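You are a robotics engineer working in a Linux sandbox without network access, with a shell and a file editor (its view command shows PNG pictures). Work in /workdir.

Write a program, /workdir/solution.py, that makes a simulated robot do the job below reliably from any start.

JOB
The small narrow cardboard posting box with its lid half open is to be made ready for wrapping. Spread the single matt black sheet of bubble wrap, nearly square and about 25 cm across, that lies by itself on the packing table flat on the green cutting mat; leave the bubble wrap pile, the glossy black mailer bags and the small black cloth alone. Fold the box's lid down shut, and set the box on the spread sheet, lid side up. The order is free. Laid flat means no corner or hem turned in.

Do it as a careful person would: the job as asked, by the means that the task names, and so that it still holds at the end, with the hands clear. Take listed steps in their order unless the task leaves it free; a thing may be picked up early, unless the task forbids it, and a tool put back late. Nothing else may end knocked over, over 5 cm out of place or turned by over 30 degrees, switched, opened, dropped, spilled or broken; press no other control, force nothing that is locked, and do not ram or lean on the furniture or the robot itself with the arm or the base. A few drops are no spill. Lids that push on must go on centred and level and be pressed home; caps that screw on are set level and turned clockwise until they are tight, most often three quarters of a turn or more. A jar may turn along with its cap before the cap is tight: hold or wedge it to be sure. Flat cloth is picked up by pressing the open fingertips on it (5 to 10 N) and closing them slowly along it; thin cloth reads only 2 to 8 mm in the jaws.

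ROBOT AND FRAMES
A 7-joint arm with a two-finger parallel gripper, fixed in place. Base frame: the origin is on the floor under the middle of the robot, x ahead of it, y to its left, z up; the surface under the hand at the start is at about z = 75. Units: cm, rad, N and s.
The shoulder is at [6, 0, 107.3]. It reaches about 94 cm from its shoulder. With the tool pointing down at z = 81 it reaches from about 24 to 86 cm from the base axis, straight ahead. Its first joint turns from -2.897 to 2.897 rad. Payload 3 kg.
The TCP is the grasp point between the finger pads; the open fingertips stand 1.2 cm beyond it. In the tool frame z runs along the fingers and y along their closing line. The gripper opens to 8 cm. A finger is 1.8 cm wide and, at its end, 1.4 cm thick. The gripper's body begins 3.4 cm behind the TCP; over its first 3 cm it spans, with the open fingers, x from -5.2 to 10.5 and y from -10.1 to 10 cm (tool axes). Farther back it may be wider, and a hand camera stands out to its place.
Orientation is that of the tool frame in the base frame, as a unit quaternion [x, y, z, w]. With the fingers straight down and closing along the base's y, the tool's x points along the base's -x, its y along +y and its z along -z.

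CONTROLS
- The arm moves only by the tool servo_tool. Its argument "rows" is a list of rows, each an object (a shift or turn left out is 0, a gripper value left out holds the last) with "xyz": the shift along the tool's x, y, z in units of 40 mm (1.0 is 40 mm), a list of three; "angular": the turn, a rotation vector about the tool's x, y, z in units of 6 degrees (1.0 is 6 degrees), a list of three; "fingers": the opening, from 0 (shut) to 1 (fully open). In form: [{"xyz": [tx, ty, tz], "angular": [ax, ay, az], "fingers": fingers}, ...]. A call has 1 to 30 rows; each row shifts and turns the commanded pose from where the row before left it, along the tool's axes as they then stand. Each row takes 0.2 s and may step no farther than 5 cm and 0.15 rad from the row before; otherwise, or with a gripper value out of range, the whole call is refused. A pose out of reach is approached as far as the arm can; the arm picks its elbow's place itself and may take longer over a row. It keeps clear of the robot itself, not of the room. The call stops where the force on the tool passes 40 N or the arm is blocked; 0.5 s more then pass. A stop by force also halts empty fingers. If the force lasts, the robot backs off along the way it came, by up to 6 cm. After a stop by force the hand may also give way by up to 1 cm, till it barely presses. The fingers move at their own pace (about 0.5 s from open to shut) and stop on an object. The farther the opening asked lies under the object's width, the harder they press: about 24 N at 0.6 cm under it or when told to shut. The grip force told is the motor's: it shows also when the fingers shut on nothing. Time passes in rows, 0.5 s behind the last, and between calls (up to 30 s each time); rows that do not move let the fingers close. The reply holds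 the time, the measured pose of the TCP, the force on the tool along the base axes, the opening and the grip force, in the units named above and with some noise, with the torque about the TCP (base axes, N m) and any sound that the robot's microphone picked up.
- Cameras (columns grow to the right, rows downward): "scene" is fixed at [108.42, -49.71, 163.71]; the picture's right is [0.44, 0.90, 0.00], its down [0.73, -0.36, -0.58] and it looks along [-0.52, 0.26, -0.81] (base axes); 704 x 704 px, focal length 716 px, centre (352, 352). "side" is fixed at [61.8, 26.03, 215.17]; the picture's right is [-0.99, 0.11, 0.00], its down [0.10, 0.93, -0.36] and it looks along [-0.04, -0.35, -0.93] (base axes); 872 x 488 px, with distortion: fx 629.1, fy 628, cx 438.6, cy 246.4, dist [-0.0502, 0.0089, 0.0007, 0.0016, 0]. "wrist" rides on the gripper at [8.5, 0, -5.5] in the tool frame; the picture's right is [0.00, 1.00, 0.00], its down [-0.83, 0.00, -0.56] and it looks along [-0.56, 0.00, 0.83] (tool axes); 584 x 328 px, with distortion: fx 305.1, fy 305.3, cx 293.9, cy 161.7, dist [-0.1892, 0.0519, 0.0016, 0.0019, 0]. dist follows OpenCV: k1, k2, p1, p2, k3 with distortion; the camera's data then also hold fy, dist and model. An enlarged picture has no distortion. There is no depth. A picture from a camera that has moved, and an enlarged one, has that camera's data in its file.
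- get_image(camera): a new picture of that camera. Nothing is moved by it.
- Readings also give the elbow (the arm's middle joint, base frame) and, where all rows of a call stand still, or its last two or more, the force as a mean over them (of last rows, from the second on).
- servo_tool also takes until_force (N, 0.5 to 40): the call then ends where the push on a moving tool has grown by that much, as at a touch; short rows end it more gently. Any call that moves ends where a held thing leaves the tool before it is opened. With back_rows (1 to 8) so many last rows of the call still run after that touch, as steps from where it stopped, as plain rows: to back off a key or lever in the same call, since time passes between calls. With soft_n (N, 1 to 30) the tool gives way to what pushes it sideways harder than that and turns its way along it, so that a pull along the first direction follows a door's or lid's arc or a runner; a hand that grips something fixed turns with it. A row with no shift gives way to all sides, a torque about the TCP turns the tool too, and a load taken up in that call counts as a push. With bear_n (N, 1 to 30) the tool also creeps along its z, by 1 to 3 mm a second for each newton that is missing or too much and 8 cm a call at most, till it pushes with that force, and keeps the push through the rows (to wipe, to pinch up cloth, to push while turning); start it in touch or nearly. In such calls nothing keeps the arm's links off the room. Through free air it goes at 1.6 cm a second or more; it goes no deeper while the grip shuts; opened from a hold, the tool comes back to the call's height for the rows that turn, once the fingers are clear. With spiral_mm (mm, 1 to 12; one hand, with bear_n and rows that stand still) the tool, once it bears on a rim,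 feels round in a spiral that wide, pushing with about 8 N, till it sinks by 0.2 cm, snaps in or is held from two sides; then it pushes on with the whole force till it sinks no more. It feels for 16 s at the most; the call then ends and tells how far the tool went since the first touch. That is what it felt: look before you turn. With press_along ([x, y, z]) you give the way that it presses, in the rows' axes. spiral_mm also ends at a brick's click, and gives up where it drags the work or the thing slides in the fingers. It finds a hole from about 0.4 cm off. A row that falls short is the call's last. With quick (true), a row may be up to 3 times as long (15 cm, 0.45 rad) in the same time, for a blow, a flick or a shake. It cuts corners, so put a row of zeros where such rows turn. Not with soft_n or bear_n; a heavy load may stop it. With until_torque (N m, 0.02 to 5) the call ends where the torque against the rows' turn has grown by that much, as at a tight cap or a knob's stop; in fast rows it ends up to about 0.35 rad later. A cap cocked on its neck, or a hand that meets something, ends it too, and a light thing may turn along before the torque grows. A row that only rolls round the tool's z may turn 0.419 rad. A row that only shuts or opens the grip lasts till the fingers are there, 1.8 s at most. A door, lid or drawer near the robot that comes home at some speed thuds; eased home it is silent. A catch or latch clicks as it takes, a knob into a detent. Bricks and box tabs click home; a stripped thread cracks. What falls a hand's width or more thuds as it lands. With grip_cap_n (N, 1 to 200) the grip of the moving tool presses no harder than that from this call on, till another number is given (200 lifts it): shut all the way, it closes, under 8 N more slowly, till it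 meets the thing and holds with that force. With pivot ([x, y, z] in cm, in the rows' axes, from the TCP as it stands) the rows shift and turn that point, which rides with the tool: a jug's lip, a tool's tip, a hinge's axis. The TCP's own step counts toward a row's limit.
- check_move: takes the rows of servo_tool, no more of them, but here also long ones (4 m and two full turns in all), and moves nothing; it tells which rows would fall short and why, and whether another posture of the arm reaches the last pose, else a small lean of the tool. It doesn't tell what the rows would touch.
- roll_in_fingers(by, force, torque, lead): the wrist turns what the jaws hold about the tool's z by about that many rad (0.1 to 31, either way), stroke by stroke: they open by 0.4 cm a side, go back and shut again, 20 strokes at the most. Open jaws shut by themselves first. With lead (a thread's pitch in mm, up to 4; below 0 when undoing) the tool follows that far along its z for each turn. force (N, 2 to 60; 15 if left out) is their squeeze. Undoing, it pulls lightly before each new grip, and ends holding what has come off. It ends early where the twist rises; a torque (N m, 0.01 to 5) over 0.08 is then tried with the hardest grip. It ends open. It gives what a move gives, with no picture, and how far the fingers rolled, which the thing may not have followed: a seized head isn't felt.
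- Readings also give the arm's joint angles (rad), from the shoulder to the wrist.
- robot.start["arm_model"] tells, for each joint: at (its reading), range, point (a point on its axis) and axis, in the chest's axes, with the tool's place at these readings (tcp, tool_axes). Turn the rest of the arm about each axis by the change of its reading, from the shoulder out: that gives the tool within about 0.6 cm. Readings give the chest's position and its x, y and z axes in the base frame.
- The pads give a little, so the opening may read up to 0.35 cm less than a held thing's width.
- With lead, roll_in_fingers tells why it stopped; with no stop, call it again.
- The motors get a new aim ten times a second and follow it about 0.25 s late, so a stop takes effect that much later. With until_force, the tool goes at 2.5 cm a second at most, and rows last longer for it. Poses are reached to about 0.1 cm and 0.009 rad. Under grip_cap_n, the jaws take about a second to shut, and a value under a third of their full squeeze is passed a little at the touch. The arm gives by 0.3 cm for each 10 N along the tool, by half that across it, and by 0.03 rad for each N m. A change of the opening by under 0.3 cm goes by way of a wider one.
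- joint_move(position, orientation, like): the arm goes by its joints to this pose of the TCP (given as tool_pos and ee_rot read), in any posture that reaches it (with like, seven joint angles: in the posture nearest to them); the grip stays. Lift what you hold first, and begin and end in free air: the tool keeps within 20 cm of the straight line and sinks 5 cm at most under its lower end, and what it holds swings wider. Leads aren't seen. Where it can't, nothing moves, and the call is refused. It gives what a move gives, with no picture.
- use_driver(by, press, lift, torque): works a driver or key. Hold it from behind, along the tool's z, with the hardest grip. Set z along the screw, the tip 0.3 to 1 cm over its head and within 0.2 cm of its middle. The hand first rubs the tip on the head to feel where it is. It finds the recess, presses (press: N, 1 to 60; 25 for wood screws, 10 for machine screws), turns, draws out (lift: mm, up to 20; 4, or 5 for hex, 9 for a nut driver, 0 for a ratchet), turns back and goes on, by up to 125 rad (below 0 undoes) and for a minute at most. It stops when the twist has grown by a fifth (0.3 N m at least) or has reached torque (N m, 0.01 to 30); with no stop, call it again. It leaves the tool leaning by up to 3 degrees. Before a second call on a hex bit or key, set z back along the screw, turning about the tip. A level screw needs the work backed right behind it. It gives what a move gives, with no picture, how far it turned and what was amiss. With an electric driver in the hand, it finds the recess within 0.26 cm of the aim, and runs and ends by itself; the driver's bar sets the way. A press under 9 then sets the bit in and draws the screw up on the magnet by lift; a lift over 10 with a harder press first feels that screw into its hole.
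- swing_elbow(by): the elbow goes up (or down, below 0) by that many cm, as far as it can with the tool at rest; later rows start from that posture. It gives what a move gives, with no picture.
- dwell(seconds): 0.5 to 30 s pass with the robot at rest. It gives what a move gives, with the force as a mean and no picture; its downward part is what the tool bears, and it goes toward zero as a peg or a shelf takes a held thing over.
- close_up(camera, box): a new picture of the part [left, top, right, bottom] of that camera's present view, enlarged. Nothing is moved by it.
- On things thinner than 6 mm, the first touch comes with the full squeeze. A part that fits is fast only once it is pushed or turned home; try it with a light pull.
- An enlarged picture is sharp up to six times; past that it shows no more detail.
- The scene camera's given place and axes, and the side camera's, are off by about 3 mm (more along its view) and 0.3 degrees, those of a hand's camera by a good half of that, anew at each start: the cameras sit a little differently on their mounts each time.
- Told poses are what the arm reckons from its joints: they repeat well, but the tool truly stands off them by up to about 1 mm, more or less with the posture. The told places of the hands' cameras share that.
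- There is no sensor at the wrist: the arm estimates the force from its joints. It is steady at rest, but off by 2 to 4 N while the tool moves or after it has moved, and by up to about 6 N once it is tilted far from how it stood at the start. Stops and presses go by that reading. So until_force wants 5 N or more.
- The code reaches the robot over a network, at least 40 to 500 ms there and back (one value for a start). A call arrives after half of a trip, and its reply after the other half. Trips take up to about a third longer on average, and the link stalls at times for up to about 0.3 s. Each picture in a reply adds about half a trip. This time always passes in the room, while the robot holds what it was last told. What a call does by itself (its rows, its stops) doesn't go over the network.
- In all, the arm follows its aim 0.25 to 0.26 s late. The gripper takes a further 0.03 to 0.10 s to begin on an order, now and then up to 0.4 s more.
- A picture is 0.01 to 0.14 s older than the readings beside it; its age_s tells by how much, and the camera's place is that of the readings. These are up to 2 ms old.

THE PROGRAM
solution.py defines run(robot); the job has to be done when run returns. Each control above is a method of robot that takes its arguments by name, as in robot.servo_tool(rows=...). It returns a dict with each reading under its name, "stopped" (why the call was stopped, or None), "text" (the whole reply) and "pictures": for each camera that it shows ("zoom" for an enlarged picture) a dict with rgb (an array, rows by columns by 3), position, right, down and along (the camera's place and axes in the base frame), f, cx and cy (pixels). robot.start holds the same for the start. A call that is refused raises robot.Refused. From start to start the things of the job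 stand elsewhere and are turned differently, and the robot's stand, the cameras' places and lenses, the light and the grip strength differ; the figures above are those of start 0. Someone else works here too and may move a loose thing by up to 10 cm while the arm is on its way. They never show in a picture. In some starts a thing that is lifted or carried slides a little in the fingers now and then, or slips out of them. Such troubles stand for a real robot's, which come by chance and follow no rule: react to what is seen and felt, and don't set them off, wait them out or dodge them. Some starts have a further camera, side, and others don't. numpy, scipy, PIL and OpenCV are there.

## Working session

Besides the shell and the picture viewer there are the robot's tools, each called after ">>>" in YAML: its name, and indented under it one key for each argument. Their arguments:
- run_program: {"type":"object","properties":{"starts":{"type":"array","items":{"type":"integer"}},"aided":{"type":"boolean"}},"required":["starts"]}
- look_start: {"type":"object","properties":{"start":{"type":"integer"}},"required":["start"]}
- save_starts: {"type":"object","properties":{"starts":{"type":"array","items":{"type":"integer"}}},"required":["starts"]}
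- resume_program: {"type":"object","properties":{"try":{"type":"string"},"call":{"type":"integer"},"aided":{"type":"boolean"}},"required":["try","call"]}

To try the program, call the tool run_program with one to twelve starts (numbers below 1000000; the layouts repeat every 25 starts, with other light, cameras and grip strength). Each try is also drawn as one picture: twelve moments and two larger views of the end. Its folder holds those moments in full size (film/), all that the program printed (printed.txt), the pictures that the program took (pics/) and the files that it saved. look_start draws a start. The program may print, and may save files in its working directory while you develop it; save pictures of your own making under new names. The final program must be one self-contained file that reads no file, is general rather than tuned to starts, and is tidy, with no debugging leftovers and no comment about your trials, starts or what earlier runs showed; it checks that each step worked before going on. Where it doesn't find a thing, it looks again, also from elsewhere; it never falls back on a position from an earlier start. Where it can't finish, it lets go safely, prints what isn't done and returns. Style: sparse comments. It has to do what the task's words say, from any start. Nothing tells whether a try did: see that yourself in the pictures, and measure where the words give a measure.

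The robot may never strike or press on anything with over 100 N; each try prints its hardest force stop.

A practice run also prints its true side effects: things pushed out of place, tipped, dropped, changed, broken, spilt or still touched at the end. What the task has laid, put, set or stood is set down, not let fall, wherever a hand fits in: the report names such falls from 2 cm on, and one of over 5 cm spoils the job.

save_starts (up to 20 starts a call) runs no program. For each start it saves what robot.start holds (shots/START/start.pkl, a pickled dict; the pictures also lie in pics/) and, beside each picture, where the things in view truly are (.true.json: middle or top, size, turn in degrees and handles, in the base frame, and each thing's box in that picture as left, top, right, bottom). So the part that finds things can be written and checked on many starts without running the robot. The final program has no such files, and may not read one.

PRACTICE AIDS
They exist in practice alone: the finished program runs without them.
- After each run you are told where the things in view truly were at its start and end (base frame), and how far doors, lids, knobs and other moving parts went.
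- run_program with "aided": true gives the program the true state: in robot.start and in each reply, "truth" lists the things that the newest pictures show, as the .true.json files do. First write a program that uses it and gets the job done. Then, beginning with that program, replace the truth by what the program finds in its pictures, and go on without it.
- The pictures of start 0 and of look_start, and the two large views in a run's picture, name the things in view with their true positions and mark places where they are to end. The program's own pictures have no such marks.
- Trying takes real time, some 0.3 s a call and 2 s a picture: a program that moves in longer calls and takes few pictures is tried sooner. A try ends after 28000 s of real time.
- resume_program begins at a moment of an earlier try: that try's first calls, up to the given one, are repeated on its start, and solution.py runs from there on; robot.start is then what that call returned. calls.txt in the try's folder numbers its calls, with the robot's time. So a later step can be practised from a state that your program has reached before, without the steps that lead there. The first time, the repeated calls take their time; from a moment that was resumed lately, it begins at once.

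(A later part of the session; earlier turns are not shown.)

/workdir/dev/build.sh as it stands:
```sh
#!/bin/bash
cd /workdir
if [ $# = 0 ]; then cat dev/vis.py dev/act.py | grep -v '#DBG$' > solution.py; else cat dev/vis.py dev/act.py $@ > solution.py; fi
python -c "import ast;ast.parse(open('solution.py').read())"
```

```bash
cd /workdir && cat dev/fault_move.py dev/shim.py dev/fault_sheet.py; cat runs/023_start1/trace.txt | head -120
```

```text
def _shove(s, what):
    arm = Arm.__new__(Arm); arm.robot = s._r; arm.favoured = 0; arm.read(s.last)
    home, ang, gap = arm.position.copy(), arm.angles.copy(), arm.gap
    arm.rise(14)
    if what == 'box':
        l = s.acc['posting box lid']; d = np.array(l['axis'][:2]); c = (np.array(l['centre'][:2]) + 0)
        goal = np.array([70, 6]); d = d * (1 if d @ (goal - c) > 0 else -1)
        yaw = wrap(np.arctan2(d[1], d[0]) + np.pi / 2)
        arm.move(at(c - d * 11, 14), (yaw, 0, 0), 1.5); arm.move(at(c - d * 11, 2.0), step=2)
        arm.move(at(c - d * 2.5, 2.0), step=1); arm.move(at(c - d * 4, 2.0), step=1)
    else:
        c = np.array(s.acc['bubble wrap sheet']['centre'][:2]); d = np.array([-3, 3]) if c[0] < 60 else np.array([4.5, 2.5])
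        arm.move(at(c, 14), (-1.5, 0, 0), OPEN); arm.move(at(c, 2.6), step=2); arm.move(at(c, .8), step=.3, until_force=5.5)
        arm.move(np.append(c + d, arm.position[2]), (-1.5 + 0.25, 0, 0), step=.4, turn=.03, bear_n=5)
    arm.rise(16)
    arm.move([home[0], home[1], max(home[2], 91)], ang, gap); arm.move(home, ang); arm.fingers([gap] * 2)
    log('FAULT moved', what)
_pic = Spy.get_image
def get_image(s, camera):
    names = [sys._getframe(i).f_code.co_name for i in range(2, 6)]
    tag = [n for n in names if n not in ('look', '<listcomp>', '<genexpr>')][0]
    cnt = s.__dict__.setdefault('cnt', {}); cnt[tag] = cnt.get(tag, 0) + 1
    if 'plan' not in s.__dict__ and 'posting box lid' in s.acc:
        s.plan = PLANS[int(s.acc['posting box lid']['centre'][0] > 66)]
    plan = s.__dict__.get('plan', {})
    if (tag, cnt[tag], 'before') in plan: _shove(s, plan[tag, cnt[tag], 'before'])
    o = _pic(s, camera)
    if (tag, cnt[tag], 'after') in plan: _shove(s, plan[tag, cnt[tag], 'after'])
    return o
PLANS = [{('find_box', 3, 'before'): 'box', ('spread_sheet', 1, 'before'): 'sheet', ('carry_box', 1, 'before'): 'box'},
         {('fold_flap', 1, 'before'): 'box', ('carry_box', 1, 'after'): 'box', ('carry_box', 2, 'before'): 'sheet'}]
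Spy.get_image = get_image


import pickle, sys
_run = run
def log(*a):
    with open('trace.txt', 'a') as f: print('   >>', *a, file=f)
class Spy:
    def __init__(s, robot):
        s._r = robot; s.log = []; s.acc = {}; s.last = robot.start; s.n = 0; s.upd(robot.start)
    def upd(s, o):
        for t in o.get('truth') or []:
            if t['name'] != 'cutting mat' or 'top' in t: s.acc[t['name']] = t
    def __getattr__(s, k):
        return getattr(s._r, k)
    def servo_tool(s, **kw):
        o = s.last = s._r.servo_tool(**kw); s.n += 1
        with open('trace.txt', 'a') as f:
            print(s.n, *[n for n in (sys._getframe(i).f_code.co_name for i in range(2, 7)) if n not in ("servo", "<genexpr>", "faulty")][:2], o['clock'], o['tool_pos'], o['ft_force'], o['finger_gap'], o['stopped'], [l for l in o['text'].split('\n') if 'sound' in l.lower() or 'heard' in l.lower()], file=f)
        return o
    def get_image(s, camera):
        o = s._r.get_image(camera=camera); s.upd(o); s.n += 1
        names = [sys._getframe(i).f_code.co_name for i in range(2, 7)]
        tag = [n for n in names if n not in ('look', '<listcomp>', '<genexpr>', 'shot')][0]
        s.log.append((tag, o['pictures'][camera], o.get('truth'), dict(s.acc), {k: s.last[k] for k in ['tool_pos', 'ee_rot', 'finger_gap', 'clock']}))
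        T = {}
        for t in o.get('truth') or []: T.setdefault(t['name'], t)
        line = ''
        if 'posting box lid' in T:
            l = T['posting box lid']; line += ' pivot %s ' % l['pivot']
            line += str({t['name'].replace('box ', ''): t['now'] for t in o['truth'] if 'now' in t and np.linalg.norm(np.array(t['centre']) - l['centre']) < 10 and t['now'] != 90.0 and t['name'] != 'corner tab'})
        if 'bubble wrap sheet' in T:
            t = T['bubble wrap sheet']; k = np.array(t['own_corners']); e = k[0] - k[1] + k[3] - k[2]
            line += ' sheet %s yaw %.1f top %s open %s' % (t['centre'], np.degrees(np.arctan2(e[1], e[0])), t['top_z'], t['lies_open'])
        with open('trace.txt', 'a') as f: print(s.n, 'PIC', tag, line, file=f)
        return o
def run(robot):
    spy = Spy(robot)
    try:
        _run(spy)
    finally:
        pickle.dump((None, spy.log), open('log.pkl', 'wb'))


_servo = Spy.servo_tool
def faulty(s, **kw):
    f = sys._getframe(1); names = []
    while f is not None: names.append(f.f_code.co_name); f = f.f_back
    p = np.array(s.last['tool_pos'])
    if 'carry_sheet' in names and 'touch' not in names and 'look' not in names and not s.__dict__.get('done') and p[2] > 86 and 0.15 < s.last['finger_gap'] < 2 and len(kw['rows']) > 8:
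        s.done = True
        seed = int(s._r.start['pictures']['wrist']['rgb'].sum()) % 1000
        frac = FRACS[seed % len(FRACS)]
        k = max(1, int(len(kw['rows']) * frac))
        rows = [dict(r) for r in kw['rows'][:k + 1]]
        rows[-2]['fingers'] = 0.3
        s._r.servo_tool(rows=rows)
        o = dict(s._r.servo_tool(rows=[{'fingers': 0.0}] * 3)); s.last = o; s.n += 2
        o['stopped'] = 'left'
        print('FAULT drop at', frac, o['tool_pos'], o['finger_gap'])
        return o
    return _servo(s, **kw)
FRACS = [0.2, 0.35, 0.5, 0.65, 0.8]
Spy.servo_tool = faulty
1 move look 2.4 [37.59, 7.08, 112.59] [-0.5, 0.1, 0.9] 8.0 None []
2 PIC survey  pivot [68.3, 0.8, 78.7] {'posting lid': 45.6} sheet [41.0, 11.0, 75.2] yaw -1.1 top 75.2 open 1.0
3 move look 4.6 [65.81, -8.05, 112.51] [-0.7, 1.7, 1.3] 8.0 None []
4 PIC survey  pivot [68.3, 0.8, 78.7] {'posting lid': 45.6} sheet [41.0, 11.0, 75.2] yaw -1.1 top 75.2 open 1.0
   >> target Patch(centre=array([ 76.08263426, -21.62911763]), yaw=np.float64(0.004973231018290614), size=array([25. , 22.5]))
5 move look 7.7 [67.03, -1.74, 92.3] [-0.4, -0.9, 1.8] 8.0 None []
6 PIC find_box  pivot [68.3, 0.8, 78.7] {'posting lid': 45.6} sheet [41.0, 11.0, 75.2] yaw -1.1 top 75.2 open 1.0
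7 move look 9.3 [68.62, -10.64, 98.29] [-0.9, 1.4, 0.0] 8.0 None []
8 PIC find_box  pivot [68.3, 0.8, 78.7] {'posting lid': 45.6} sheet [41.0, 11.0, 75.2] yaw -1.1 top 75.2 open 1.0
9 move look 11.3 [65.38, 14.1, 98.19] [-0.5, -1.2, 1.1] 8.0 None []
10 PIC find_box  pivot [68.3, 0.8, 78.7] {'posting lid': 45.6} sheet [41.0, 11.0, 75.2] yaw -1.1 top 75.2 open 1.0
   >> box [68.84 -2.02] [-82.4  42.1  90.5] [0.93, 0.82, 0.89]
   >> track [ 0.02 -0.03] -0.2 0.93
   >> track [-0.08  0.  ] 0.1 0.82
   >> track [0.02 0.06] -0.1 0.91
11 move fold_flap 14.6 [68.43, 1.13, 85.32] [-0.3, -0.5, 1.9] 8.0 None []
   >> FAULT moved box
12 PIC fold_flap  pivot [77.4, 2.0, 78.7] {'posting lid': 82.9, 'tuck flap': 67.7} sheet [41.0, 11.0, 75.2] yaw -1.1 top 75.2 open 1.0
   >> track [8.95 1.27] -0.5 0.84
13 move rise 33.1 [68.46, 1.14, 86.94] [0.1, -0.2, 0.2] 8.0 None []
14 move look 34.9 [66.4, -2.27, 92.4] [-0.5, 0.8, -0.1] 8.0 None []
15 PIC find_box  pivot [77.4, 2.0, 78.7] {'posting lid': 82.9, 'tuck flap': 67.7} sheet [41.0, 11.0, 75.2] yaw -1.1 top 75.2 open 1.0
16 move look 36.4 [75.12, -0.85, 92.33] [-0.1, -0.4, 2.2] 8.0 None []
17 PIC find_box  pivot [77.4, 2.0, 78.7] {'posting lid': 82.9, 'tuck flap': 67.7} sheet [41.0, 11.0, 75.2] yaw -1.1 top 75.2 open 1.0
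18 move look 38.0 [76.6, -9.75, 98.2] [0.7, -0.2, 0.0] 8.0 None []
19 PIC find_box  pivot [77.4, 2.0, 78.7] {'posting lid': 82.9, 'tuck flap': 67.7} sheet [41.0, 11.0, 75.2] yaw -1.1 top 75.2 open 1.0
20 move look 40.0 [73.31, 15.02, 98.37] [0.5, -0.4, 0.9] 8.0 None []
21 PIC find_box  pivot [77.4, 2.0, 78.7] {'posting lid': 82.9, 'tuck flap': 67.7} sheet [41.0, 11.0, 75.2] yaw -1.1 top 75.2 open 1.0
   >> box [77.91 -0.8 ] [-82.6   6.4  65.1] [0.92, 0.87, 0.9]
   >> track [-0.02 -0.03] 0.0 0.93
   >> track [-0.04 -0.01] 0.1 0.88
   >> track [0.03 0.15] -0.1 0.94
22 move tuck_in 44.1 [77.99, -1.34, 84.87] [-0.5, 0.1, 1.0] 8.0 None []
23 move tuck_in 47.4 [78.1, -1.56, 78.09] [1.4, 0.6, 1.4] 8.0 None []
24 fingers squeeze 49.8 [78.11, -1.61, 78.11] [-0.8, 2.0, 3.4] 6.84 None []
25 fingers squeeze 50.8 [78.1, -1.63, 78.14] [-0.2, 1.4, 4.1] 6.8 None []
26 fingers squeeze 51.7 [78.11, -1.64, 78.16] [-1.0, 0.9, 4.0] 6.8 None []
27 fingers squeeze 53.2 [78.14, -1.66, 78.17] [-1.5, -0.8, 5.2] 6.72 None []
28 fingers squeeze 54.1 [78.08, -1.69, 78.2] [-0.7, 0.0, 4.6] 6.72 None []
29 fingers tuck_in 55.9 [78.07, -1.69, 78.22] [-0.3, 0.1, 1.2] 8.0 None []
30 move rise 57.0 [78.01, -1.8, 86.78] [0.4, -0.3, 0.4] 8.0 None []
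31 move look 58.1 [75.62, -1.15, 92.34] [-0.7, 0.8, 0.9] 8.0 None []
32 PIC find_box  pivot [77.4, 1.5, 78.7] {'posting lid': 79.3, 'tuck flap': 76.6} sheet [41.0, 11.0, 75.2] yaw -1.1 top 75.2 open 1.0
33 move look 59.9 [77.01, -9.94, 98.25] [-0.2, 0.8, 1.2] 8.0 None []
34 PIC find_box  pivot [77.4, 1.5, 78.7] {'posting lid': 79.3, 'tuck flap': 76.6} sheet [41.0, 11.0, 75.2] yaw -1.1 top 75.2 open 1.0
35 move look 61.9 [73.74, 14.74, 98.29] [1.0, -0.9, 1.2] 8.0 None []
36 PIC find_box  pivot [77.4, 1.5, 78.7] {'posting lid': 79.3, 'tuck flap': 76.6} sheet [41.0, 11.0, 75.2] yaw -1.1 top 75.2 open 1.0
   >> box [77.96 -1.37] [-82.4  10.4 106. ] [0.76, 0.77, 0.88]
   >> track [ 0.   -0.05] -0.0 0.78
   >> track [-0.05 -0.05] -0.0 0.78
   >> track [0.02 0.2 ] -0.4 0.94
37 move press_lid 65.1 [78.09, -1.33, 82.77] [-0.7, 0.9, 1.6] 0.0 None []
38 move press_lid 69.4 [77.86, -1.33, 80.2] [-0.7, -0.7, 2.5] 0.0 None []
39 move press_lid 71.4 [78.01, -1.42, 79.92] [-1.1, -0.6, 2.3] 0.0 stopped in row 7: the force on the tool changed by as much as was asked; the commanded pose now lies on the row's line, as far along as the tool got []
   >> press True 4.92
40 move rise 72.3 [77.88, -1.38, 86.91] [0.9, -0.8, -0.5] 0.0 None []
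41 move look 73.4 [75.6, -1.69, 92.37] [-0.1, 0.0, 1.2] 7.96 None []
42 PIC find_box  pivot [77.5, 1.5, 78.7] {'posting lid': 89.9, 'tuck flap': 16.9} sheet [41.0, 11.0, 75.2] yaw -1.1 top 75.2 open 1.0
43 move look 75.0 [77.03, -10.49, 98.28] [0.3, 0.8, 0.6] 7.96 None []
44 PIC find_box  pivot [77.5, 1.5, 78.7] {'posting lid': 89.9, 'tuck flap': 16.9} sheet [41.0, 11.0, 75.2] yaw -1.1 top 75.2 open 1.0
45 move look 77.1 [73.97, 14.12, 98.27] [-0.3, -1.0, 0.5] 7.96 None []
46 PIC find_box  pivot [77.5, 1.5, 78.7] {'posting lid': 89.9, 'tuck flap': 16.9} sheet [41.0, 11.0, 75.2] yaw -1.1 top 75.2 open 1.0
   >> box [78.   -1.42] [-82.4   2.6  28. ] [0.92, 0.9, 0.88]
   >> track [-0.04 -0.05] -0.1 0.93
   >> track [-0.04 -0.  ] 0.1 0.9
   >> track [0.06 0.14] -0.1 0.94
47 move tuck_in 80.5 [78.13, -2.1, 84.98] [-0.3, 0.1, 1.8] 7.96 None []
48 move tuck_in 83.9 [78.12, -2.21, 77.93] [-0.8, 0.1, 1.3] 7.96 None []
49 fingers squeeze 85.8 [78.11, -2.26, 77.93] [-0.3, -0.2, 1.5] 6.84 None []
50 fingers squeeze 86.8 [78.1, -2.27, 77.97] [-0.6, 0.4, 2.6] 6.8 None []
51 fingers squeeze 88.2 [78.1, -2.27, 78.02] [-0.8, 0.2, 1.8] 6.72 None []
52 fingers squeeze 89.2 [78.12, -2.27, 78.06] [-0.5, 0.1, 3.5] 6.72 None []
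53 fingers squeeze 90.2 [78.13, -2.28, 78.08] [0.1, -0.6, 3.7] 6.68 None []
54 fingers tuck_in 91.5 [78.11, -2.23, 77.92] [0.2, -0.6, 0.7] 7.96 None []
55 move rise 92.8 [78.15, -2.26, 87.01] [-0.9, 0.0, 0.9] 7.96 None []
56 move look 93.8 [75.61, -1.71, 92.31] [-0.1, 0.2, -0.7] 7.96 None []
57 PIC find_box  pivot [77.5, 1.0, 78.7] {'posting lid': 79.2, 'tuck flap': 76.8} sheet [41.0, 11.0, 75.2] yaw -1.1 top 75.2 open 1.0
58 move look 95.3 [77.11, -10.58, 98.25] [0.1, -1.1, 1.2] 7.96 None []
59 PIC find_box  pivot [77.5, 1.0, 78.7] {'posting lid': 79.2, 'tuck flap': 76.8} sheet [41.0, 11.0, 75.2] yaw -1.1 top 75.2 open 1.0
60 move look 97.3 [73.89, 14.21, 98.38] [0.1, -0.3, 1.2] 7.96 None []
61 PIC find_box  pivot [77.5, 1.0, 78.7] {'posting lid': 79.2, 'tuck flap': 76.8} sheet [41.0, 11.0, 75.2] yaw -1.1 top 75.2 open 1.0
   >> box [78.09 -1.93] [-82.4   8.2  99.7] [0.75, 0.76, 0.87]
   >> track [-0.01 -0.04] 0.1 0.75
   >> track [-0.08 -0.06] 0.0 0.78
   >> track [0.02 0.16] -0.0 0.92
62 move press_lid 100.5 [78.16, -1.86, 82.63] [-0.4, 0.1, 0.8] 0.0 None []
63 move press_lid 104.4 [78.08, -2.07, 80.16] [-0.8, -0.4, 3.2] 0.0 None []
64 move press_lid 106.2 [78.11, -2.11, 79.91] [-1.0, 0.5, 1.8] 0.0 stopped in row 6: the force on the tool changed by as much as was asked; the commanded pose now lies on the row's line, as far along as the tool got ['heard: thud']
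   >> press True 4.91
65 move rise 107.3 [78.04, -2.06, 86.99] [-0.3, -0.2, 0.4] 0.0 None []
66 move look 108.3 [75.7, -2.3, 92.24] [0.5, 0.3, 0.3] 7.96 None []
67 PIC find_box  pivot [77.5, 1.0, 78.7] {'posting lid': 89.9, 'tuck flap': 17.0} sheet [41.0, 11.0, 75.2] yaw -1.1 top 75.2 open 1.0
68 move look 109.9 [77.24, -11.03, 98.36] [0.4, -0.1, 0.2] 7.96 None []
69 PIC find_box  pivot [77.5, 1.0, 78.7] {'posting lid': 89.9, 'tuck flap': 17.0} sheet [41.0, 11.0, 75.2] yaw -1.1 top 75.2 open 1.0
70 move look 112.0 [73.86, 13.7, 98.17] [0.2, -0.4, 0.8] 7.96 None []
71 PIC find_box  pivot [77.5, 1.0, 78.7] {'posting lid': 89.9, 'tuck flap': 17.0} sheet [41.0, 11.0, 75.2] yaw -1.1 top 75.2 open 1.0
   >> box [78.07 -1.9 ] [-82.4   2.6  28.2] [0.91, 0.88, 0.88]
   >> track [-0.03 -0.04] -0.2 0.92
   >> track [-0.03 -0.02] 0.1 0.88
   >> track [0.03 0.1 ] 0.0 0.91
72 move tuck_in 116.3 [78.21, -2.62, 85.04] [-0.1, 0.3, 1.5] 7.96 None []
73 move tuck_in 120.5 [78.25, -2.82, 77.89] [0.5, -0.1, 1.9] 7.96 None []
74 fingers squeeze 122.2 [78.25, -2.81, 77.91] [0.0, 0.1, 2.4] 6.92 None []
75 fingers squeeze 123.2 [78.25, -2.81, 77.96] [-0.9, 0.2, 2.7] 6.8 None []
76 fingers squeeze 124.1 [78.26, -2.81, 78.0] [-0.6, 0.3, 2.6] 6.76 None []
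77 fingers squeeze 125.1 [78.25, -2.81, 78.04] [-0.3, -0.2, 3.5] 6.76 None []
78 fingers squeeze 126.0 [78.25, -2.82, 78.05] [-0.6, -0.4, 3.4] 6.76 None []
79 fingers tuck_in 127.4 [78.25, -2.84, 77.96] [-0.7, -0.2, 0.9] 7.96 None []
80 move rise 128.6 [78.21, -2.81, 86.95] [-0.2, 0.7, 0.6] 7.96 None []
81 move look 129.7 [75.7, -2.12, 92.34] [0.1, -0.9, 1.0] 7.96 None []
82 PIC find_box  pivot [77.6, 0.4, 78.7] {'posting lid': 80.0, 'tuck flap': 75.3} sheet [41.0, 11.0, 75.2] yaw -1.1 top 75.2 open 1.0
83 move look 131.4 [77.16, -11.12, 98.22] [-0.7, 1.3, 0.4] 7.96 None []
84 PIC find_box  pivot [77.6, 0.4, 78.7] {'posting lid': 80.0, 'tuck flap': 75.3} sheet [41.0, 11.0, 75.2] yaw -1.1 top 75.2 open 1.0
85 move look 133.7 [73.86, 13.67, 98.28] [0.2, 0.1, 1.9] 7.96 None []
86 PIC find_box  pivot [77.6, 0.4, 78.7] {'posting lid': 80.0, 'tuck flap': 75.3} sheet [41.0, 11.0, 75.2] yaw -1.1 top 75.2 open 1.0
   >> box [78.13 -2.46] [-82.2   7.9 106. ] [0.74, 0.77, 0.89]
   >> track [-0.04 -0.05] 0.1 0.75
   >> track [-0.   -0.01] 0.1 0.77
   >> track [0.06 0.08] -0.2 0.92
87 move press_lid 136.9 [78.17, -2.44, 82.6] [0.2, 0.5, 1.4] 0.0 None []
```

```bash
cd /workdir && cat runs/023_start1/trace.txt | sed -n '120,$p' | grep -v 'track\|fingers squeeze' | cut -c1-230 | head -190; ls runs/023_start1
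```

```text
87 move press_lid 136.9 [78.17, -2.44, 82.6] [0.2, 0.5, 1.4] 0.0 None []
88 move press_lid 140.9 [78.15, -2.63, 80.26] [-0.1, -1.5, 2.5] 0.0 None []
89 move press_lid 142.8 [78.17, -2.63, 79.92] [-1.2, 0.5, 1.8] 0.0 stopped in row 7: the force on the tool changed by as much as was asked; the commanded pose now lies on the row's line, as far along as the tool got ['heard: thud'
   >> press True 4.92
90 move rise 143.8 [78.08, -2.58, 86.92] [1.0, -0.5, -0.1] 0.0 None []
91 move look 146.7 [38.49, 10.69, 106.21] [-0.1, 0.0, 0.8] 8.0 None []
92 PIC find_sheet  pivot [77.6, 0.5, 78.7] {'posting lid': 89.9} sheet [41.0, 11.0, 75.2] yaw -1.1 top 75.2 open 1.0
   >> sheet [41.2  11.15] -0.9 [25.34 22.8 ] [1. 1. 1. 1.]
93 move look 148.8 [38.15, 11.31, 88.98] [-1.4, -0.2, 2.0] 8.0 None []
94 PIC spread_sheet  pivot [77.6, 0.5, 78.7] {'posting lid': 89.9} sheet [41.0, 11.0, 75.2] yaw -1.1 top 75.2 open 1.0
95 move touch 152.6 [41.14, 11.08, 81.99] [-0.5, 0.7, 1.0] 5.48 None []
96 move touch 154.9 [41.27, 11.15, 77.63] [-0.4, -0.7, 1.9] 5.48 None []
97 move touch 156.7 [41.24, 11.1, 76.6] [-2.0, -0.6, 3.9] 5.52 stopped in row 6: the force on the tool changed by as much as was asked; the commanded pose now lies on the row's line, as far along as the tool got []
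98 fingers carry_sheet 166.8 [41.19, 11.18, 76.57] [0.1, 0.3, 5.7] 0.56 None []
   >> pinch [41.19 11.18 76.57] 0.56 [0. 0.]
99 move carry_sheet 169.6 [41.28, 11.1, 92.91] [-0.8, -0.6, -0.7] 0.56 None []
100 move carry_sheet 174.9 [75.97, -21.73, 92.73] [-1.1, 0.6, 0.9] 0.56 None []
   >> carried [ 75.97 -21.73  92.73] 0.56
101 move touch 176.5 [76.13, -21.66, 82.01] [-0.8, -0.8, 1.0] 0.56 None []
102 move touch 178.8 [76.03, -21.56, 77.54] [1.1, 0.2, 1.9] 0.56 None []
103 move touch 180.3 [76.09, -21.57, 76.78] [-0.3, 0.9, 1.4] 0.56 stopped in row 5: the force on the tool changed by as much as was asked; the commanded pose now lies on the row's line, as far along as the tool got []
104 fingers carry_sheet 193.9 [76.05, -21.6, 76.75] [0.5, 0.3, 5.3] 7.96 None []
105 fingers carry_sheet 194.8 [76.05, -21.6, 76.75] [0.2, 0.4, 5.2] 7.96 None []
106 move rise 196.0 [76.03, -21.56, 86.83] [0.3, 0.4, -0.7] 7.96 None []
107 move look 199.8 [73.52, -21.85, 106.34] [0.2, 0.3, 1.4] 7.96 None []
108 PIC find_sheet  pivot [77.6, 0.5, 78.7] {'posting lid': 89.9, 'tuck flap': 17.0} sheet [75.8, -21.7, 75.6] yaw 1.7 top 77.1 open 1.0
   >> sheet [ 75.96 -21.72] 2.0 [24.37 22.41] [1. 1. 1. 1.]
109 move look 202.0 [75.79, -2.79, 92.22] [-0.1, -0.6, 1.4] 7.96 None []
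110 PIC find_box  pivot [77.6, 0.5, 78.7] {'posting lid': 89.9, 'tuck flap': 17.0} sheet [75.8, -21.7, 75.6] yaw 1.7 top 77.1 open 1.0
111 move look 203.5 [77.22, -11.63, 98.27] [0.2, 1.8, 0.0] 7.96 None []
112 PIC find_box  pivot [77.6, 0.5, 78.7] {'posting lid': 89.9, 'tuck flap': 17.0} sheet [75.8, -21.7, 75.6] yaw 1.7 top 77.1 open 1.0
113 move look 205.6 [73.91, 13.1, 98.18] [0.1, -0.5, 1.1] 7.96 None []
114 PIC find_box  pivot [77.6, 0.5, 78.7] {'posting lid': 89.9, 'tuck flap': 17.0} sheet [75.8, -21.7, 75.6] yaw 1.7 top 77.1 open 1.0
   >> box [78.12 -2.34] [-82.3   2.5  28.3] [0.93, 0.86, 0.84]
115 move look 209.2 [75.69, -2.61, 92.2] [0.7, 0.1, 1.1] 7.96 None []
116 PIC find_box  pivot [77.6, 0.5, 78.7] {'posting lid': 89.9, 'tuck flap': 17.0} sheet [75.8, -21.7, 75.6] yaw 1.7 top 77.1 open 1.0
117 move look 210.9 [77.19, -11.6, 98.23] [-0.2, 1.6, 0.4] 7.96 None []
118 PIC find_box  pivot [77.6, 0.5, 78.7] {'posting lid': 89.9, 'tuck flap': 17.0} sheet [75.8, -21.7, 75.6] yaw 1.7 top 77.1 open 1.0
119 move look 212.9 [73.89, 13.27, 98.4] [0.5, 0.5, 0.7] 7.96 None []
120 PIC find_box  pivot [77.6, 0.5, 78.7] {'posting lid': 89.9, 'tuck flap': 17.0} sheet [75.8, -21.7, 75.6] yaw 1.7 top 77.1 open 1.0
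   >> box [78.14 -2.38] [-82.1   2.3  27.9] [0.92, 0.85, 0.8]
121 move tuck_in 216.2 [78.19, -3.14, 84.83] [-0.9, 0.0, -0.1] 7.96 None []
122 move tuck_in 219.6 [78.35, -3.12, 78.01] [-0.7, -0.6, 1.3] 7.96 None []
128 fingers tuck_in 228.4 [78.39, -3.27, 78.23] [-1.2, 0.7, 1.2] 7.96 None []
129 move rise 229.6 [78.33, -3.22, 86.69] [-0.8, -0.3, 0.3] 7.96 None []
130 move look 230.6 [75.73, -2.7, 92.36] [0.2, 1.0, 1.8] 7.96 None []
131 PIC find_box  pivot [77.6, -0.1, 78.7] {'posting lid': 79.1, 'tuck flap': 77.0} sheet [75.8, -21.7, 75.6] yaw 1.7 top 77.1 open 1.0
132 move look 232.9 [77.26, -11.61, 98.36] [-0.8, 2.3, 0.7] 7.96 None []
133 PIC find_box  pivot [77.6, -0.1, 78.7] {'posting lid': 79.1, 'tuck flap': 77.0} sheet [75.8, -21.7, 75.6] yaw 1.7 top 77.1 open 1.0
134 move look 235.0 [73.93, 13.13, 98.3] [0.6, -0.7, 1.3] 7.96 None []
135 PIC find_box  pivot [77.6, -0.1, 78.7] {'posting lid': 79.1, 'tuck flap': 77.0} sheet [75.8, -21.7, 75.6] yaw 1.7 top 77.1 open 1.0
   >> box [78.25 -2.9 ] [-81.6   8.7  73.5] [0.91, 0.82, 0.87]
136 move press_lid 238.6 [78.31, -2.89, 82.54] [-0.4, 0.4, 0.2] 0.0 None []
137 move press_lid 243.2 [78.28, -3.02, 80.26] [-1.1, -0.3, 2.5] 0.0 None []
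138 move press_lid 245.2 [78.31, -3.05, 79.9] [-0.6, -0.7, 1.5] 0.0 stopped in row 7: the force on the tool changed by as much as was asked; the commanded pose now lies on the row's line, as far along as the tool got ['heard: thud
   >> press True 4.9
139 move rise 246.3 [78.19, -2.96, 87.0] [-0.6, 0.2, 0.0] 0.0 None []
140 move look 247.3 [75.88, -3.18, 92.3] [0.4, 0.4, -0.5] 7.96 None []
141 PIC find_box  pivot [77.7, 0.1, 78.7] {'posting lid': 89.9, 'tuck flap': 16.8} sheet [75.8, -21.7, 75.6] yaw 1.7 top 77.1 open 1.0
142 move look 248.8 [77.53, -12.17, 98.23] [-0.5, 2.5, 0.6] 7.96 None []
143 PIC find_box  pivot [77.7, 0.1, 78.7] {'posting lid': 89.9, 'tuck flap': 16.8} sheet [75.8, -21.7, 75.6] yaw 1.7 top 77.1 open 1.0
144 move look 250.9 [73.87, 12.57, 98.42] [0.3, 0.8, 0.4] 7.96 None []
145 PIC find_box  pivot [77.7, 0.1, 78.7] {'posting lid': 89.9, 'tuck flap': 16.8} sheet [75.8, -21.7, 75.6] yaw 1.7 top 77.1 open 1.0
   >> box [78.27 -2.81] [-81.4   0.   22.2] [0.91, 0.88, 0.83]
146 move tuck_in 254.1 [78.44, -3.53, 85.07] [-0.8, 0.2, 1.2] 7.96 None []
147 move tuck_in 257.5 [78.38, -3.7, 77.86] [-1.2, -0.8, 0.6] 7.96 None []
153 fingers tuck_in 264.7 [78.42, -3.69, 77.88] [-0.2, 1.4, 0.2] 8.0 None []
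154 move rise 265.9 [78.45, -3.67, 87.07] [-0.5, 0.8, 0.1] 8.0 None []
155 move look 266.9 [75.93, -3.19, 92.21] [-0.6, 1.5, 0.1] 8.0 None []
156 PIC find_box  pivot [77.8, -0.5, 78.7] {'posting lid': 79.7, 'tuck flap': 75.9} sheet [75.8, -21.7, 75.6] yaw 1.7 top 77.1 open 1.0
157 move look 268.3 [77.49, -12.03, 98.32] [-0.5, 0.9, -0.2] 8.0 None []
158 PIC find_box  pivot [77.8, -0.5, 78.7] {'posting lid': 79.7, 'tuck flap': 75.9} sheet [75.8, -21.7, 75.6] yaw 1.7 top 77.1 open 1.0
159 move look 270.4 [73.94, 12.6, 98.33] [-0.6, 0.0, -1.2] 8.0 None []
160 PIC find_box  pivot [77.8, -0.5, 78.7] {'posting lid': 79.7, 'tuck flap': 75.9} sheet [75.8, -21.7, 75.6] yaw 1.7 top 77.1 open 1.0
   >> box [78.37 -3.32] [-81.6   7.7  72.1] [0.9, 0.84, 0.83]
161 move press_lid 274.5 [78.41, -3.27, 82.64] [-0.2, -0.2, 0.4] 0.0 None []
162 move press_lid 279.4 [78.45, -3.5, 80.18] [0.1, -0.4, 2.0] 0.0 None []
163 move press_lid 281.1 [78.44, -3.48, 79.93] [-1.0, 0.3, 2.2] 0.0 stopped in row 6: the force on the tool changed by as much as was asked; the commanded pose now lies on the row's line, as far along as the tool got ['heard: thud
   >> press True 4.93
164 move rise 282.1 [78.37, -3.48, 86.96] [-0.4, -0.3, 0.1] 0.0 None []
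165 move look 283.0 [75.97, -3.64, 92.32] [0.2, 0.6, 1.1] 7.96 None []
166 PIC find_box  pivot [77.7, -0.5, 78.7] {'posting lid': 89.9, 'tuck flap': 16.7, 'front wall': 89.9} sheet [75.8, -21.7, 75.6] yaw 1.7 top 77.1 open 1.0
167 move look 284.7 [77.63, -12.55, 98.25] [-0.3, 0.9, 0.9] 7.96 None []
168 PIC find_box  pivot [77.7, -0.5, 78.7] {'posting lid': 89.9, 'tuck flap': 16.7, 'front wall': 89.9} sheet [75.8, -21.7, 75.6] yaw 1.7 top 77.1 open 1.0
169 move look 286.8 [73.97, 12.17, 98.31] [-0.5, -0.2, 1.4] 7.96 None []
170 PIC find_box  pivot [77.7, -0.5, 78.7] {'posting lid': 89.9, 'tuck flap': 16.7, 'front wall': 89.9} sheet [75.8, -21.7, 75.6] yaw 1.7 top 77.1 open 1.0
   >> box [78.31 -3.41] [-81.7   3.6  28.6] [0.92, 0.88, 0.87]
171 move tuck_in 289.9 [78.41, -4.12, 84.91] [-1.4, 0.1, 1.3] 7.96 None []
172 move tuck_in 293.2 [78.43, -4.25, 77.91] [-0.3, -0.2, 1.7] 7.96 None []
178 fingers tuck_in 301.5 [78.48, -4.25, 77.93] [-0.2, -0.1, 0.3] 8.0 None []
179 move rise 302.7 [78.47, -4.29, 86.95] [0.9, -0.2, 0.2] 8.0 None []
180 move look 303.6 [75.87, -3.77, 92.36] [0.4, 0.7, 1.8] 8.0 None []
181 PIC find_box  pivot [77.8, -1.0, 78.7] {'posting lid': 79.3, 'tuck flap': 76.6} sheet [75.8, -21.7, 75.6] yaw 1.7 top 77.1 open 1.0
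182 move look 305.2 [77.56, -12.47, 98.2] [-1.2, 1.2, 0.0] 8.0 None []
183 PIC find_box  pivot [77.8, -1.0, 78.7] {'posting lid': 79.3, 'tuck flap': 76.6} sheet [75.8, -21.7, 75.6] yaw 1.7 top 77.1 open 1.0
184 move look 307.2 [73.79, 12.03, 98.33] [0.4, 0.3, 1.8] 8.0 None []
185 PIC find_box  pivot [77.8, -1.0, 78.7] {'posting lid': 79.3, 'tuck flap': 76.6} sheet [75.8, -21.7, 75.6] yaw 1.7 top 77.1 open 1.0
   >> box [78.43 -3.9 ] [-81.5   8.4 106. ] [0.76, 0.76, 0.83]
186 move press_lid 310.5 [78.5, -3.95, 82.6] [-0.3, 0.1, 1.4] 0.0 None []
187 move press_lid 314.5 [78.44, -3.97, 80.16] [0.8, -0.4, 1.7] 0.0 None []
188 move press_lid 316.2 [78.44, -3.98, 79.93] [0.1, 0.1, 3.1] 0.0 stopped in row 6: the force on the tool changed by as much as was asked; the commanded pose now lies on the row's line, as far along as the tool got ['heard: thud'
   >> press True 4.93
189 move rise 317.1 [78.36, -3.98, 86.92] [0.0, 0.2, 0.6] 0.0 None []
190 move look 318.1 [76.03, -4.23, 92.31] [0.7, 0.9, 1.2] 7.96 None []
191 PIC find_box  pivot [77.8, -1.0, 78.7] {'posting lid': 89.9, 'tuck flap': 16.7, 'front wall': 89.9} sheet [75.8, -21.7, 75.6] yaw 1.7 top 77.1 open 1.0
192 move look 319.6 [77.67, -13.08, 98.26] [-0.7, 1.6, 0.2] 7.96 None []
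193 PIC find_box  pivot [77.8, -1.0, 78.7] {'posting lid': 89.9, 'tuck flap': 16.7, 'front wall': 89.9} sheet [75.8, -21.7, 75.6] yaw 1.7 top 77.1 open 1.0
194 move look 321.7 [73.99, 11.67, 98.25] [-0.2, 0.4, 0.7] 7.96 None []
195 PIC find_box  pivot [77.8, -1.0, 78.7] {'posting lid': 89.9, 'tuck flap': 16.7, 'front wall': 89.9} sheet [75.8, -21.7, 75.6] yaw 1.7 top 77.1 open 1.0
   >> box [78.43 -3.91] [-81.6   3.   28.4] [0.87, 0.86, 0.89]
196 move tuck_in 324.9 [78.55, -4.68, 84.99] [-0.3, 0.7, 0.9] 7.96 None []
197 move tuck_in 328.2 [78.5, -4.71, 77.98] [-0.3, 0.6, 0.6] 7.96 None []
203 fingers tuck_in 335.8 [78.51, -4.73, 78.02] [-0.2, -0.3, 1.0] 7.96 None []
204 move rise 337.0 [78.47, -4.7, 86.93] [-0.7, 0.2, -0.5] 7.96 None []
205 move look 337.9 [76.11, -4.3, 92.25] [0.9, 0.7, 0.3] 7.96 None []
206 PIC find_box  pivot [77.9, -1.5, 78.7] {'posting lid': 79.0, 'tuck flap': 77.2} sheet [75.8, -21.7, 75.6] yaw 1.7 top 77.1 open 1.0
207 move look 339.5 [77.6, -13.13, 98.34] [-0.6, 2.1, 1.3] 7.96 None []
208 PIC find_box  pivot [77.9, -1.5, 78.7] {'posting lid': 79.0, 'tuck flap': 77.2} sheet [75.8, -21.7, 75.6] yaw 1.7 top 77.1 open 1.0
209 move look 341.6 [74.12, 11.57, 98.28] [0.5, 0.4, 1.0] 7.96 None []
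210 PIC find_box  pivot [77.9, -1.5, 78.7] {'posting lid': 79.0, 'tuck flap': 77.2} sheet [75.8, -21.7, 75.6] yaw 1.7 top 77.1 open 1.0
   >> box [78.5  -4.36] [-81.2  11.3  77.3] [0.92, 0.83, 0.86]
211 move carry_box 345.0 [78.52, -4.3, 83.04] [-0.8, -0.1, 2.0] 7.96 None []
212 PIC carry_box  pivot [77.9, -1.5, 78.7] {'posting lid': 79.0, 'tuck flap': 77.2} sheet [75.8, -21.7, 75.6] yaw 1.7 top 77.1 open 1.0
   >> FAULT moved box
213 move carry_box 363.6 [78.49, -4.28, 77.0] [0.4, -0.3, 1.7] 7.92 None []
214 fingers carry_box 366.2 [78.48, -4.28, 76.97] [0.2, -0.5, 0.6] 6.84 None []
215 move carry_box 367.9 [78.47, -4.36, 79.46] [0.4, -1.0, -0.2] 6.76 None []
216 move carry_box 373.4 [76.91, -15.56, 80.75] [-1.4, -0.4, 1.7] 5.2 stopped in row 25: the held thing left the tool; the commanded pose is now the measured one []
   >> set down [ 76.91 -15.56  80.75] 5.2
217 fingers carry_box 374.8 [76.94, -15.36, 80.66] [-0.7, 0.8, -0.3] 8.0 None []
218 move rise 376.4 [76.91, -15.37, 87.05] [0.0, -0.4, -0.8] 8.0 None []
219 move look 377.4 [76.86, -13.07, 92.26] [0.2, -0.8, 0.2] 8.0 None []
220 PIC find_box  pivot [80.3, -12.8, 78.7] {'posting lid': 73.1, 'tuck flap': 86.0, 'back wall': 89.9} sheet [67.7, -28.6, 76.8] yaw -6.4 top 81.4 open 0.93
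221 move look 379.2 [84.25, -13.19, 97.22] [0.7, -1.6, 0.6] 8.0 None []
222 PIC find_box  pivot [80.3, -12.8, 78.7] {'posting lid': 73.1, 'tuck flap': 86.0, 'back wall': 89.9} sheet [67.7, -28.6, 76.8] yaw -6.4 top 81.4 open 0.93
223 move look 381.9 [60.73, -14.02, 98.36] [-0.2, 0.1, 1.2] 8.0 None []
224 PIC find_box  pivot [80.3, -12.8, 78.7] {'posting lid': 73.1, 'tuck flap': 86.0, 'back wall': 89.9} sheet [67.7, -28.6, 76.8] yaw -6.4 top 81.4 open 0.93
   >> box [ 77.16 -12.94] [-177.9    6.   106. ] [0.77, 0.74, 0.74]
225 move carry_box 385.1 [77.16, -12.96, 83.62] [-0.5, -0.4, 1.1] 8.0 None []
   >> FAULT moved sheet
226 PIC carry_box  pivot [81.2, -9.9, 78.7] {'posting lid': 73.3, 'tuck flap': 85.9} sheet [70.4, -28.3, 76.0] yaw -1.8 top 78.6 open 0.97
227 move rise 401.6 [77.1, -12.87, 87.06] [0.3, -0.2, 0.1] 8.0 None []
228 move look 402.5 [77.11, -10.52, 92.38] [-0.8, 0.1, 0.6] 8.0 None []
229 PIC find_box  pivot [81.2, -9.9, 78.7] {'posting lid': 73.3, 'tuck flap': 85.9} sheet [70.4, -28.3, 76.0] yaw -1.8 top 78.6 open 0.97
230 move look 404.3 [84.68, -10.57, 97.38] [-0.3, 0.7, 1.4] 8.0 None []
231 PIC find_box  pivot [81.2, -9.9, 78.7] {'posting lid': 73.3, 'tuck flap': 85.9} sheet [70.4, -28.3, 76.0] yaw -1.8 top 78.6 open 0.97
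232 move look 406.8 [61.13, -11.47, 98.29] [-0.3, 0.1, 1.1] 8.0 None []
233 PIC find_box  pivot [81.2, -9.9, 78.7] {'posting lid': 73.3, 'tuck flap': 85.9} sheet [70.4, -28.3, 76.0] yaw -1.8 top 78.6 open 0.97
   >> box [ 78.22 -10.2 ] [-174.2   15.9   87.8] [0.82, 0.76, 0.78]
234 move carry_box 409.9 [78.13, -10.01, 83.29] [-0.4, -0.6, 0.9] 8.0 None []
235 PIC carry_box  pivot [81.2, -9.9, 78.7] {'posting lid': 73.3, 'tuck flap': 85.9} sheet [70.4, -28.3, 76.0] yaw -1.8 top 78.6 open 0.97
236 move carry_box 413.1 [78.29, -10.25, 77.27] [0.9, -0.4, 1.1] 8.0 None []
237 fingers carry_box 416.3 [78.28, -10.23, 77.26] [-0.3, 0.5, 1.6] 6.08 None []
238 move carry_box 417.5 [78.16, -10.25, 79.89] [0.6, -0.4, -1.1] 6.08 None []
239 move carry_box 419.6 [76.0, -21.61, 80.9] [0.1, 0.2, 0.9] 6.08 None []
240 move carry_box 422.9 [75.97, -21.68, 77.49] [-0.5, -0.3, 2.3] 6.08 stopped in row 13: the force on the tool changed by as much as was asked; the commanded pose now lies on the row's line, as far along as the tool got []
   >> set down [ 75.97 -21.68  77.49] 6.08
241 fingers carry_box 424.0 [75.96, -21.68, 77.48] [-0.5, -0.5, 1.7] 7.96 None []
242 move rise 426.0 [75.93, -21.64, 87.03] [0.0, -0.1, -0.2] 7.96 None []
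243 move look 426.9 [75.86, -19.17, 92.26] [-0.4, -0.2, 0.0] 7.96 None []
244 PIC find_box  pivot [78.9, -21.5, 78.9] {'posting lid': 72.0, 'tuck flap': 85.8} sheet [69.2, -28.7, 78.4] yaw -4.1 top 85.5 open 0.92
245 move look 430.9 [37.63, 6.8, 112.65] [0.5, 1.0, 0.6] 7.96 None []
246 PIC sweep  pivot [78.9, -21.5, 78.9] {'posting lid': 72.1} sheet [69.2, -28.7, 78.5] yaw -4.1 top 85.6 open 0.92
247 move look 433.5 [65.67, -8.0, 112.65] [-0.4, 2.4, 0.7] 7.96 None []
248 PIC sweep  pivot [78.9, -21.5, 78.9] {'posting lid': 72.1, 'tuck flap': 85.8} sheet [69.2, -28.7, 78.5] yaw -4.1 top 85.6 open 0.92
249 move look 435.7 [65.81, 14.08, 112.49] [0.0, 0.6, 2.6] 7.96 None []
250 PIC sweep  pivot [78.9, -21.5, 78.9] {'posting lid': 72.1} sheet [69.2, -28.7, 78.5] yaw -4.1 top 85.6 open 0.92
251 move look 438.9 [39.57, -17.99, 112.5] [1.1, 1.7, 0.9] 7.96 None []
252 PIC sweep  pivot [78.9, -21.5, 78.9] {'posting lid': 72.1} sheet [69.2, -28.7, 78.5] yaw -4.1 top 85.6 open 0.92
253 move look 441.9 [68.31, -24.82, 112.56] [0.5, 2.3, 2.1] 7.96 None []
254 PIC sweep  pivot [78.9, -21.5, 78.9] {'posting lid': 72.1, 'tuck flap': 85.8} sheet [69.2, -28.7, 78.5] yaw -4.1 top 85.6 open 0.92
255 move look 446.3 [39.73, 26.2, 112.83] [1.2, 0.7, 2.1] 7.96 None []
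256 PIC sweep  pivot [78.9, -21.5, 78.9] {'posting lid': 72.1} sheet [69.2, -28.7, 78.5] yaw -4.1 top 85.6 open 0.92
257 fingers let_go 447.9 [39.76, 26.11, 112.83] [1.3, 1.7, 1.4] 7.96 None []
calls.txt
film
film.png
log.pkl
pics
printed.txt
solution.py
trace.txt
```

```bash
cd /workdir && cat runs/023_start1/printed.txt | tail; grep -n -i 'stop' runs/023_start1/calls.txt | head -30; sed -n '225,275p' runs/023_start1/calls.txt | cut -c1-200
```

```text
Stopped: the posting box was not found
Not done: the lid is not shut
Not done: the sheet is not spread on the mat
Not done: the box is not on the sheet
225 353.2 s servo_tool
226 354.4 s servo_tool
227 355.8 s servo_tool
228 358.5 s servo_tool
229 359.7 s servo_tool
230 360.6 s servo_tool
231 363.6 s servo_tool
232 366.2 s servo_tool
233 367.9 s servo_tool
234 373.4 s servo_tool
235 374.8 s servo_tool
236 376.4 s servo_tool
237 377.4 s servo_tool
238 377.5 s get_image
239 379.2 s servo_tool
240 379.3 s get_image
241 381.9 s servo_tool
242 382.0 s get_image
243 385.1 s servo_tool
244 386.1 s servo_tool
245 387.7 s servo_tool
246 389.4 s servo_tool
247 391.2 s servo_tool
248 394.4 s servo_tool
249 396.5 s servo_tool
250 398.0 s servo_tool
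251 398.9 s servo_tool
252 400.6 s servo_tool
253 400.7 s get_image
254 401.6 s servo_tool
255 402.5 s servo_tool
256 402.6 s get_image
257 404.3 s servo_tool
258 404.4 s get_image
259 406.8 s servo_tool
260 406.9 s get_image
261 409.9 s servo_tool
262 410.0 s get_image
263 413.1 s servo_tool
264 416.3 s servo_tool
265 417.5 s servo_tool
266 419.6 s servo_tool
267 422.9 s servo_tool
268 424.0 s servo_tool
269 426.0 s servo_tool
270 426.9 s servo_tool
271 427.0 s get_image
272 430.9 s servo_tool
273 430.9 s get_image
274 433.5 s servo_tool
275 433.5 s get_image
```

View /workdir/runs/023_start1/film.png

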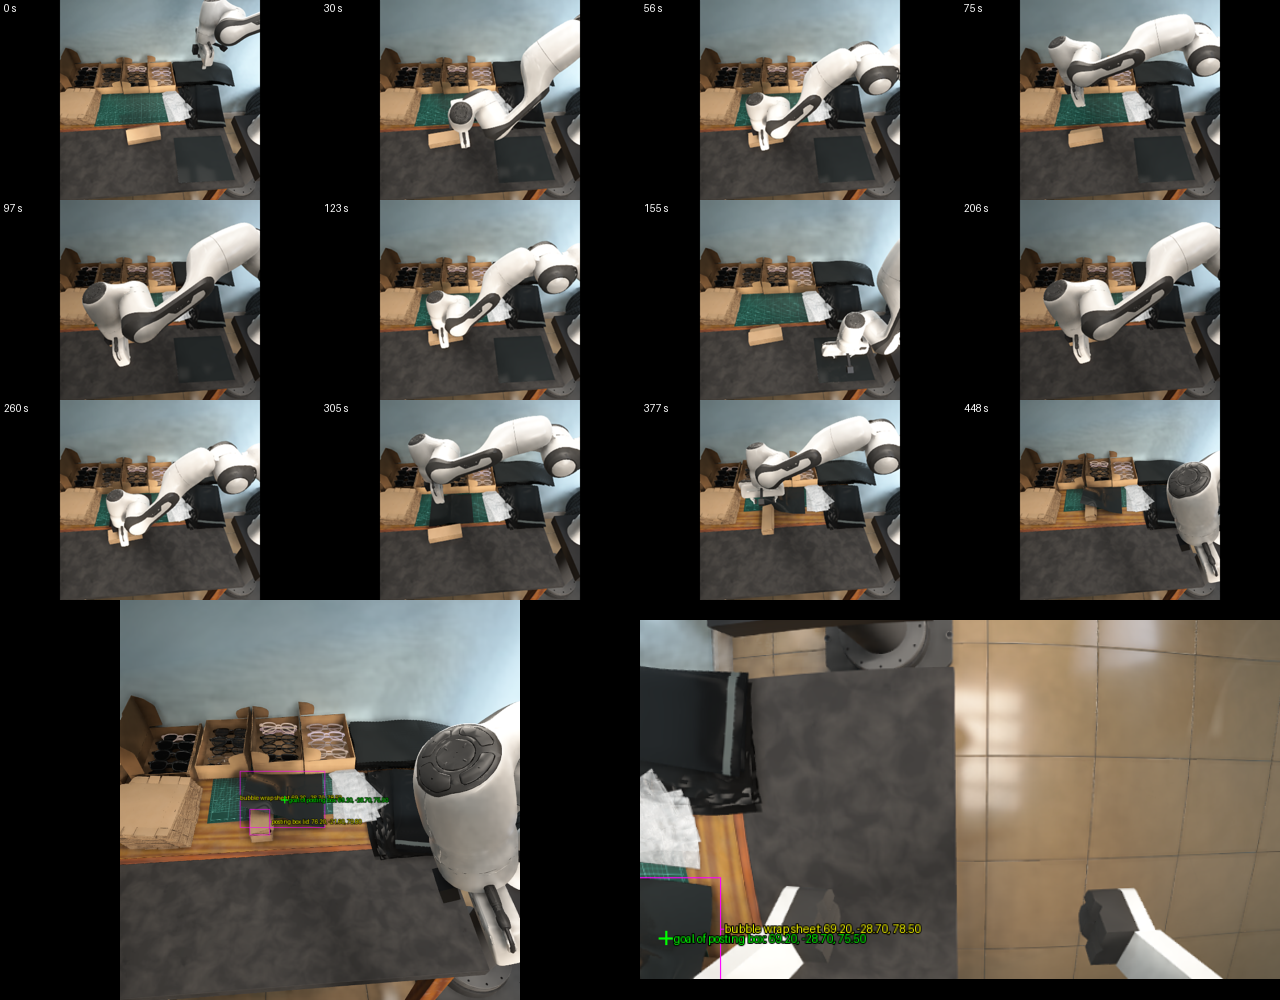

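```bash
cd /workdir
dev/build.sh dev/shim.py && grep -c FAULT solution.py
```

```text
0
```

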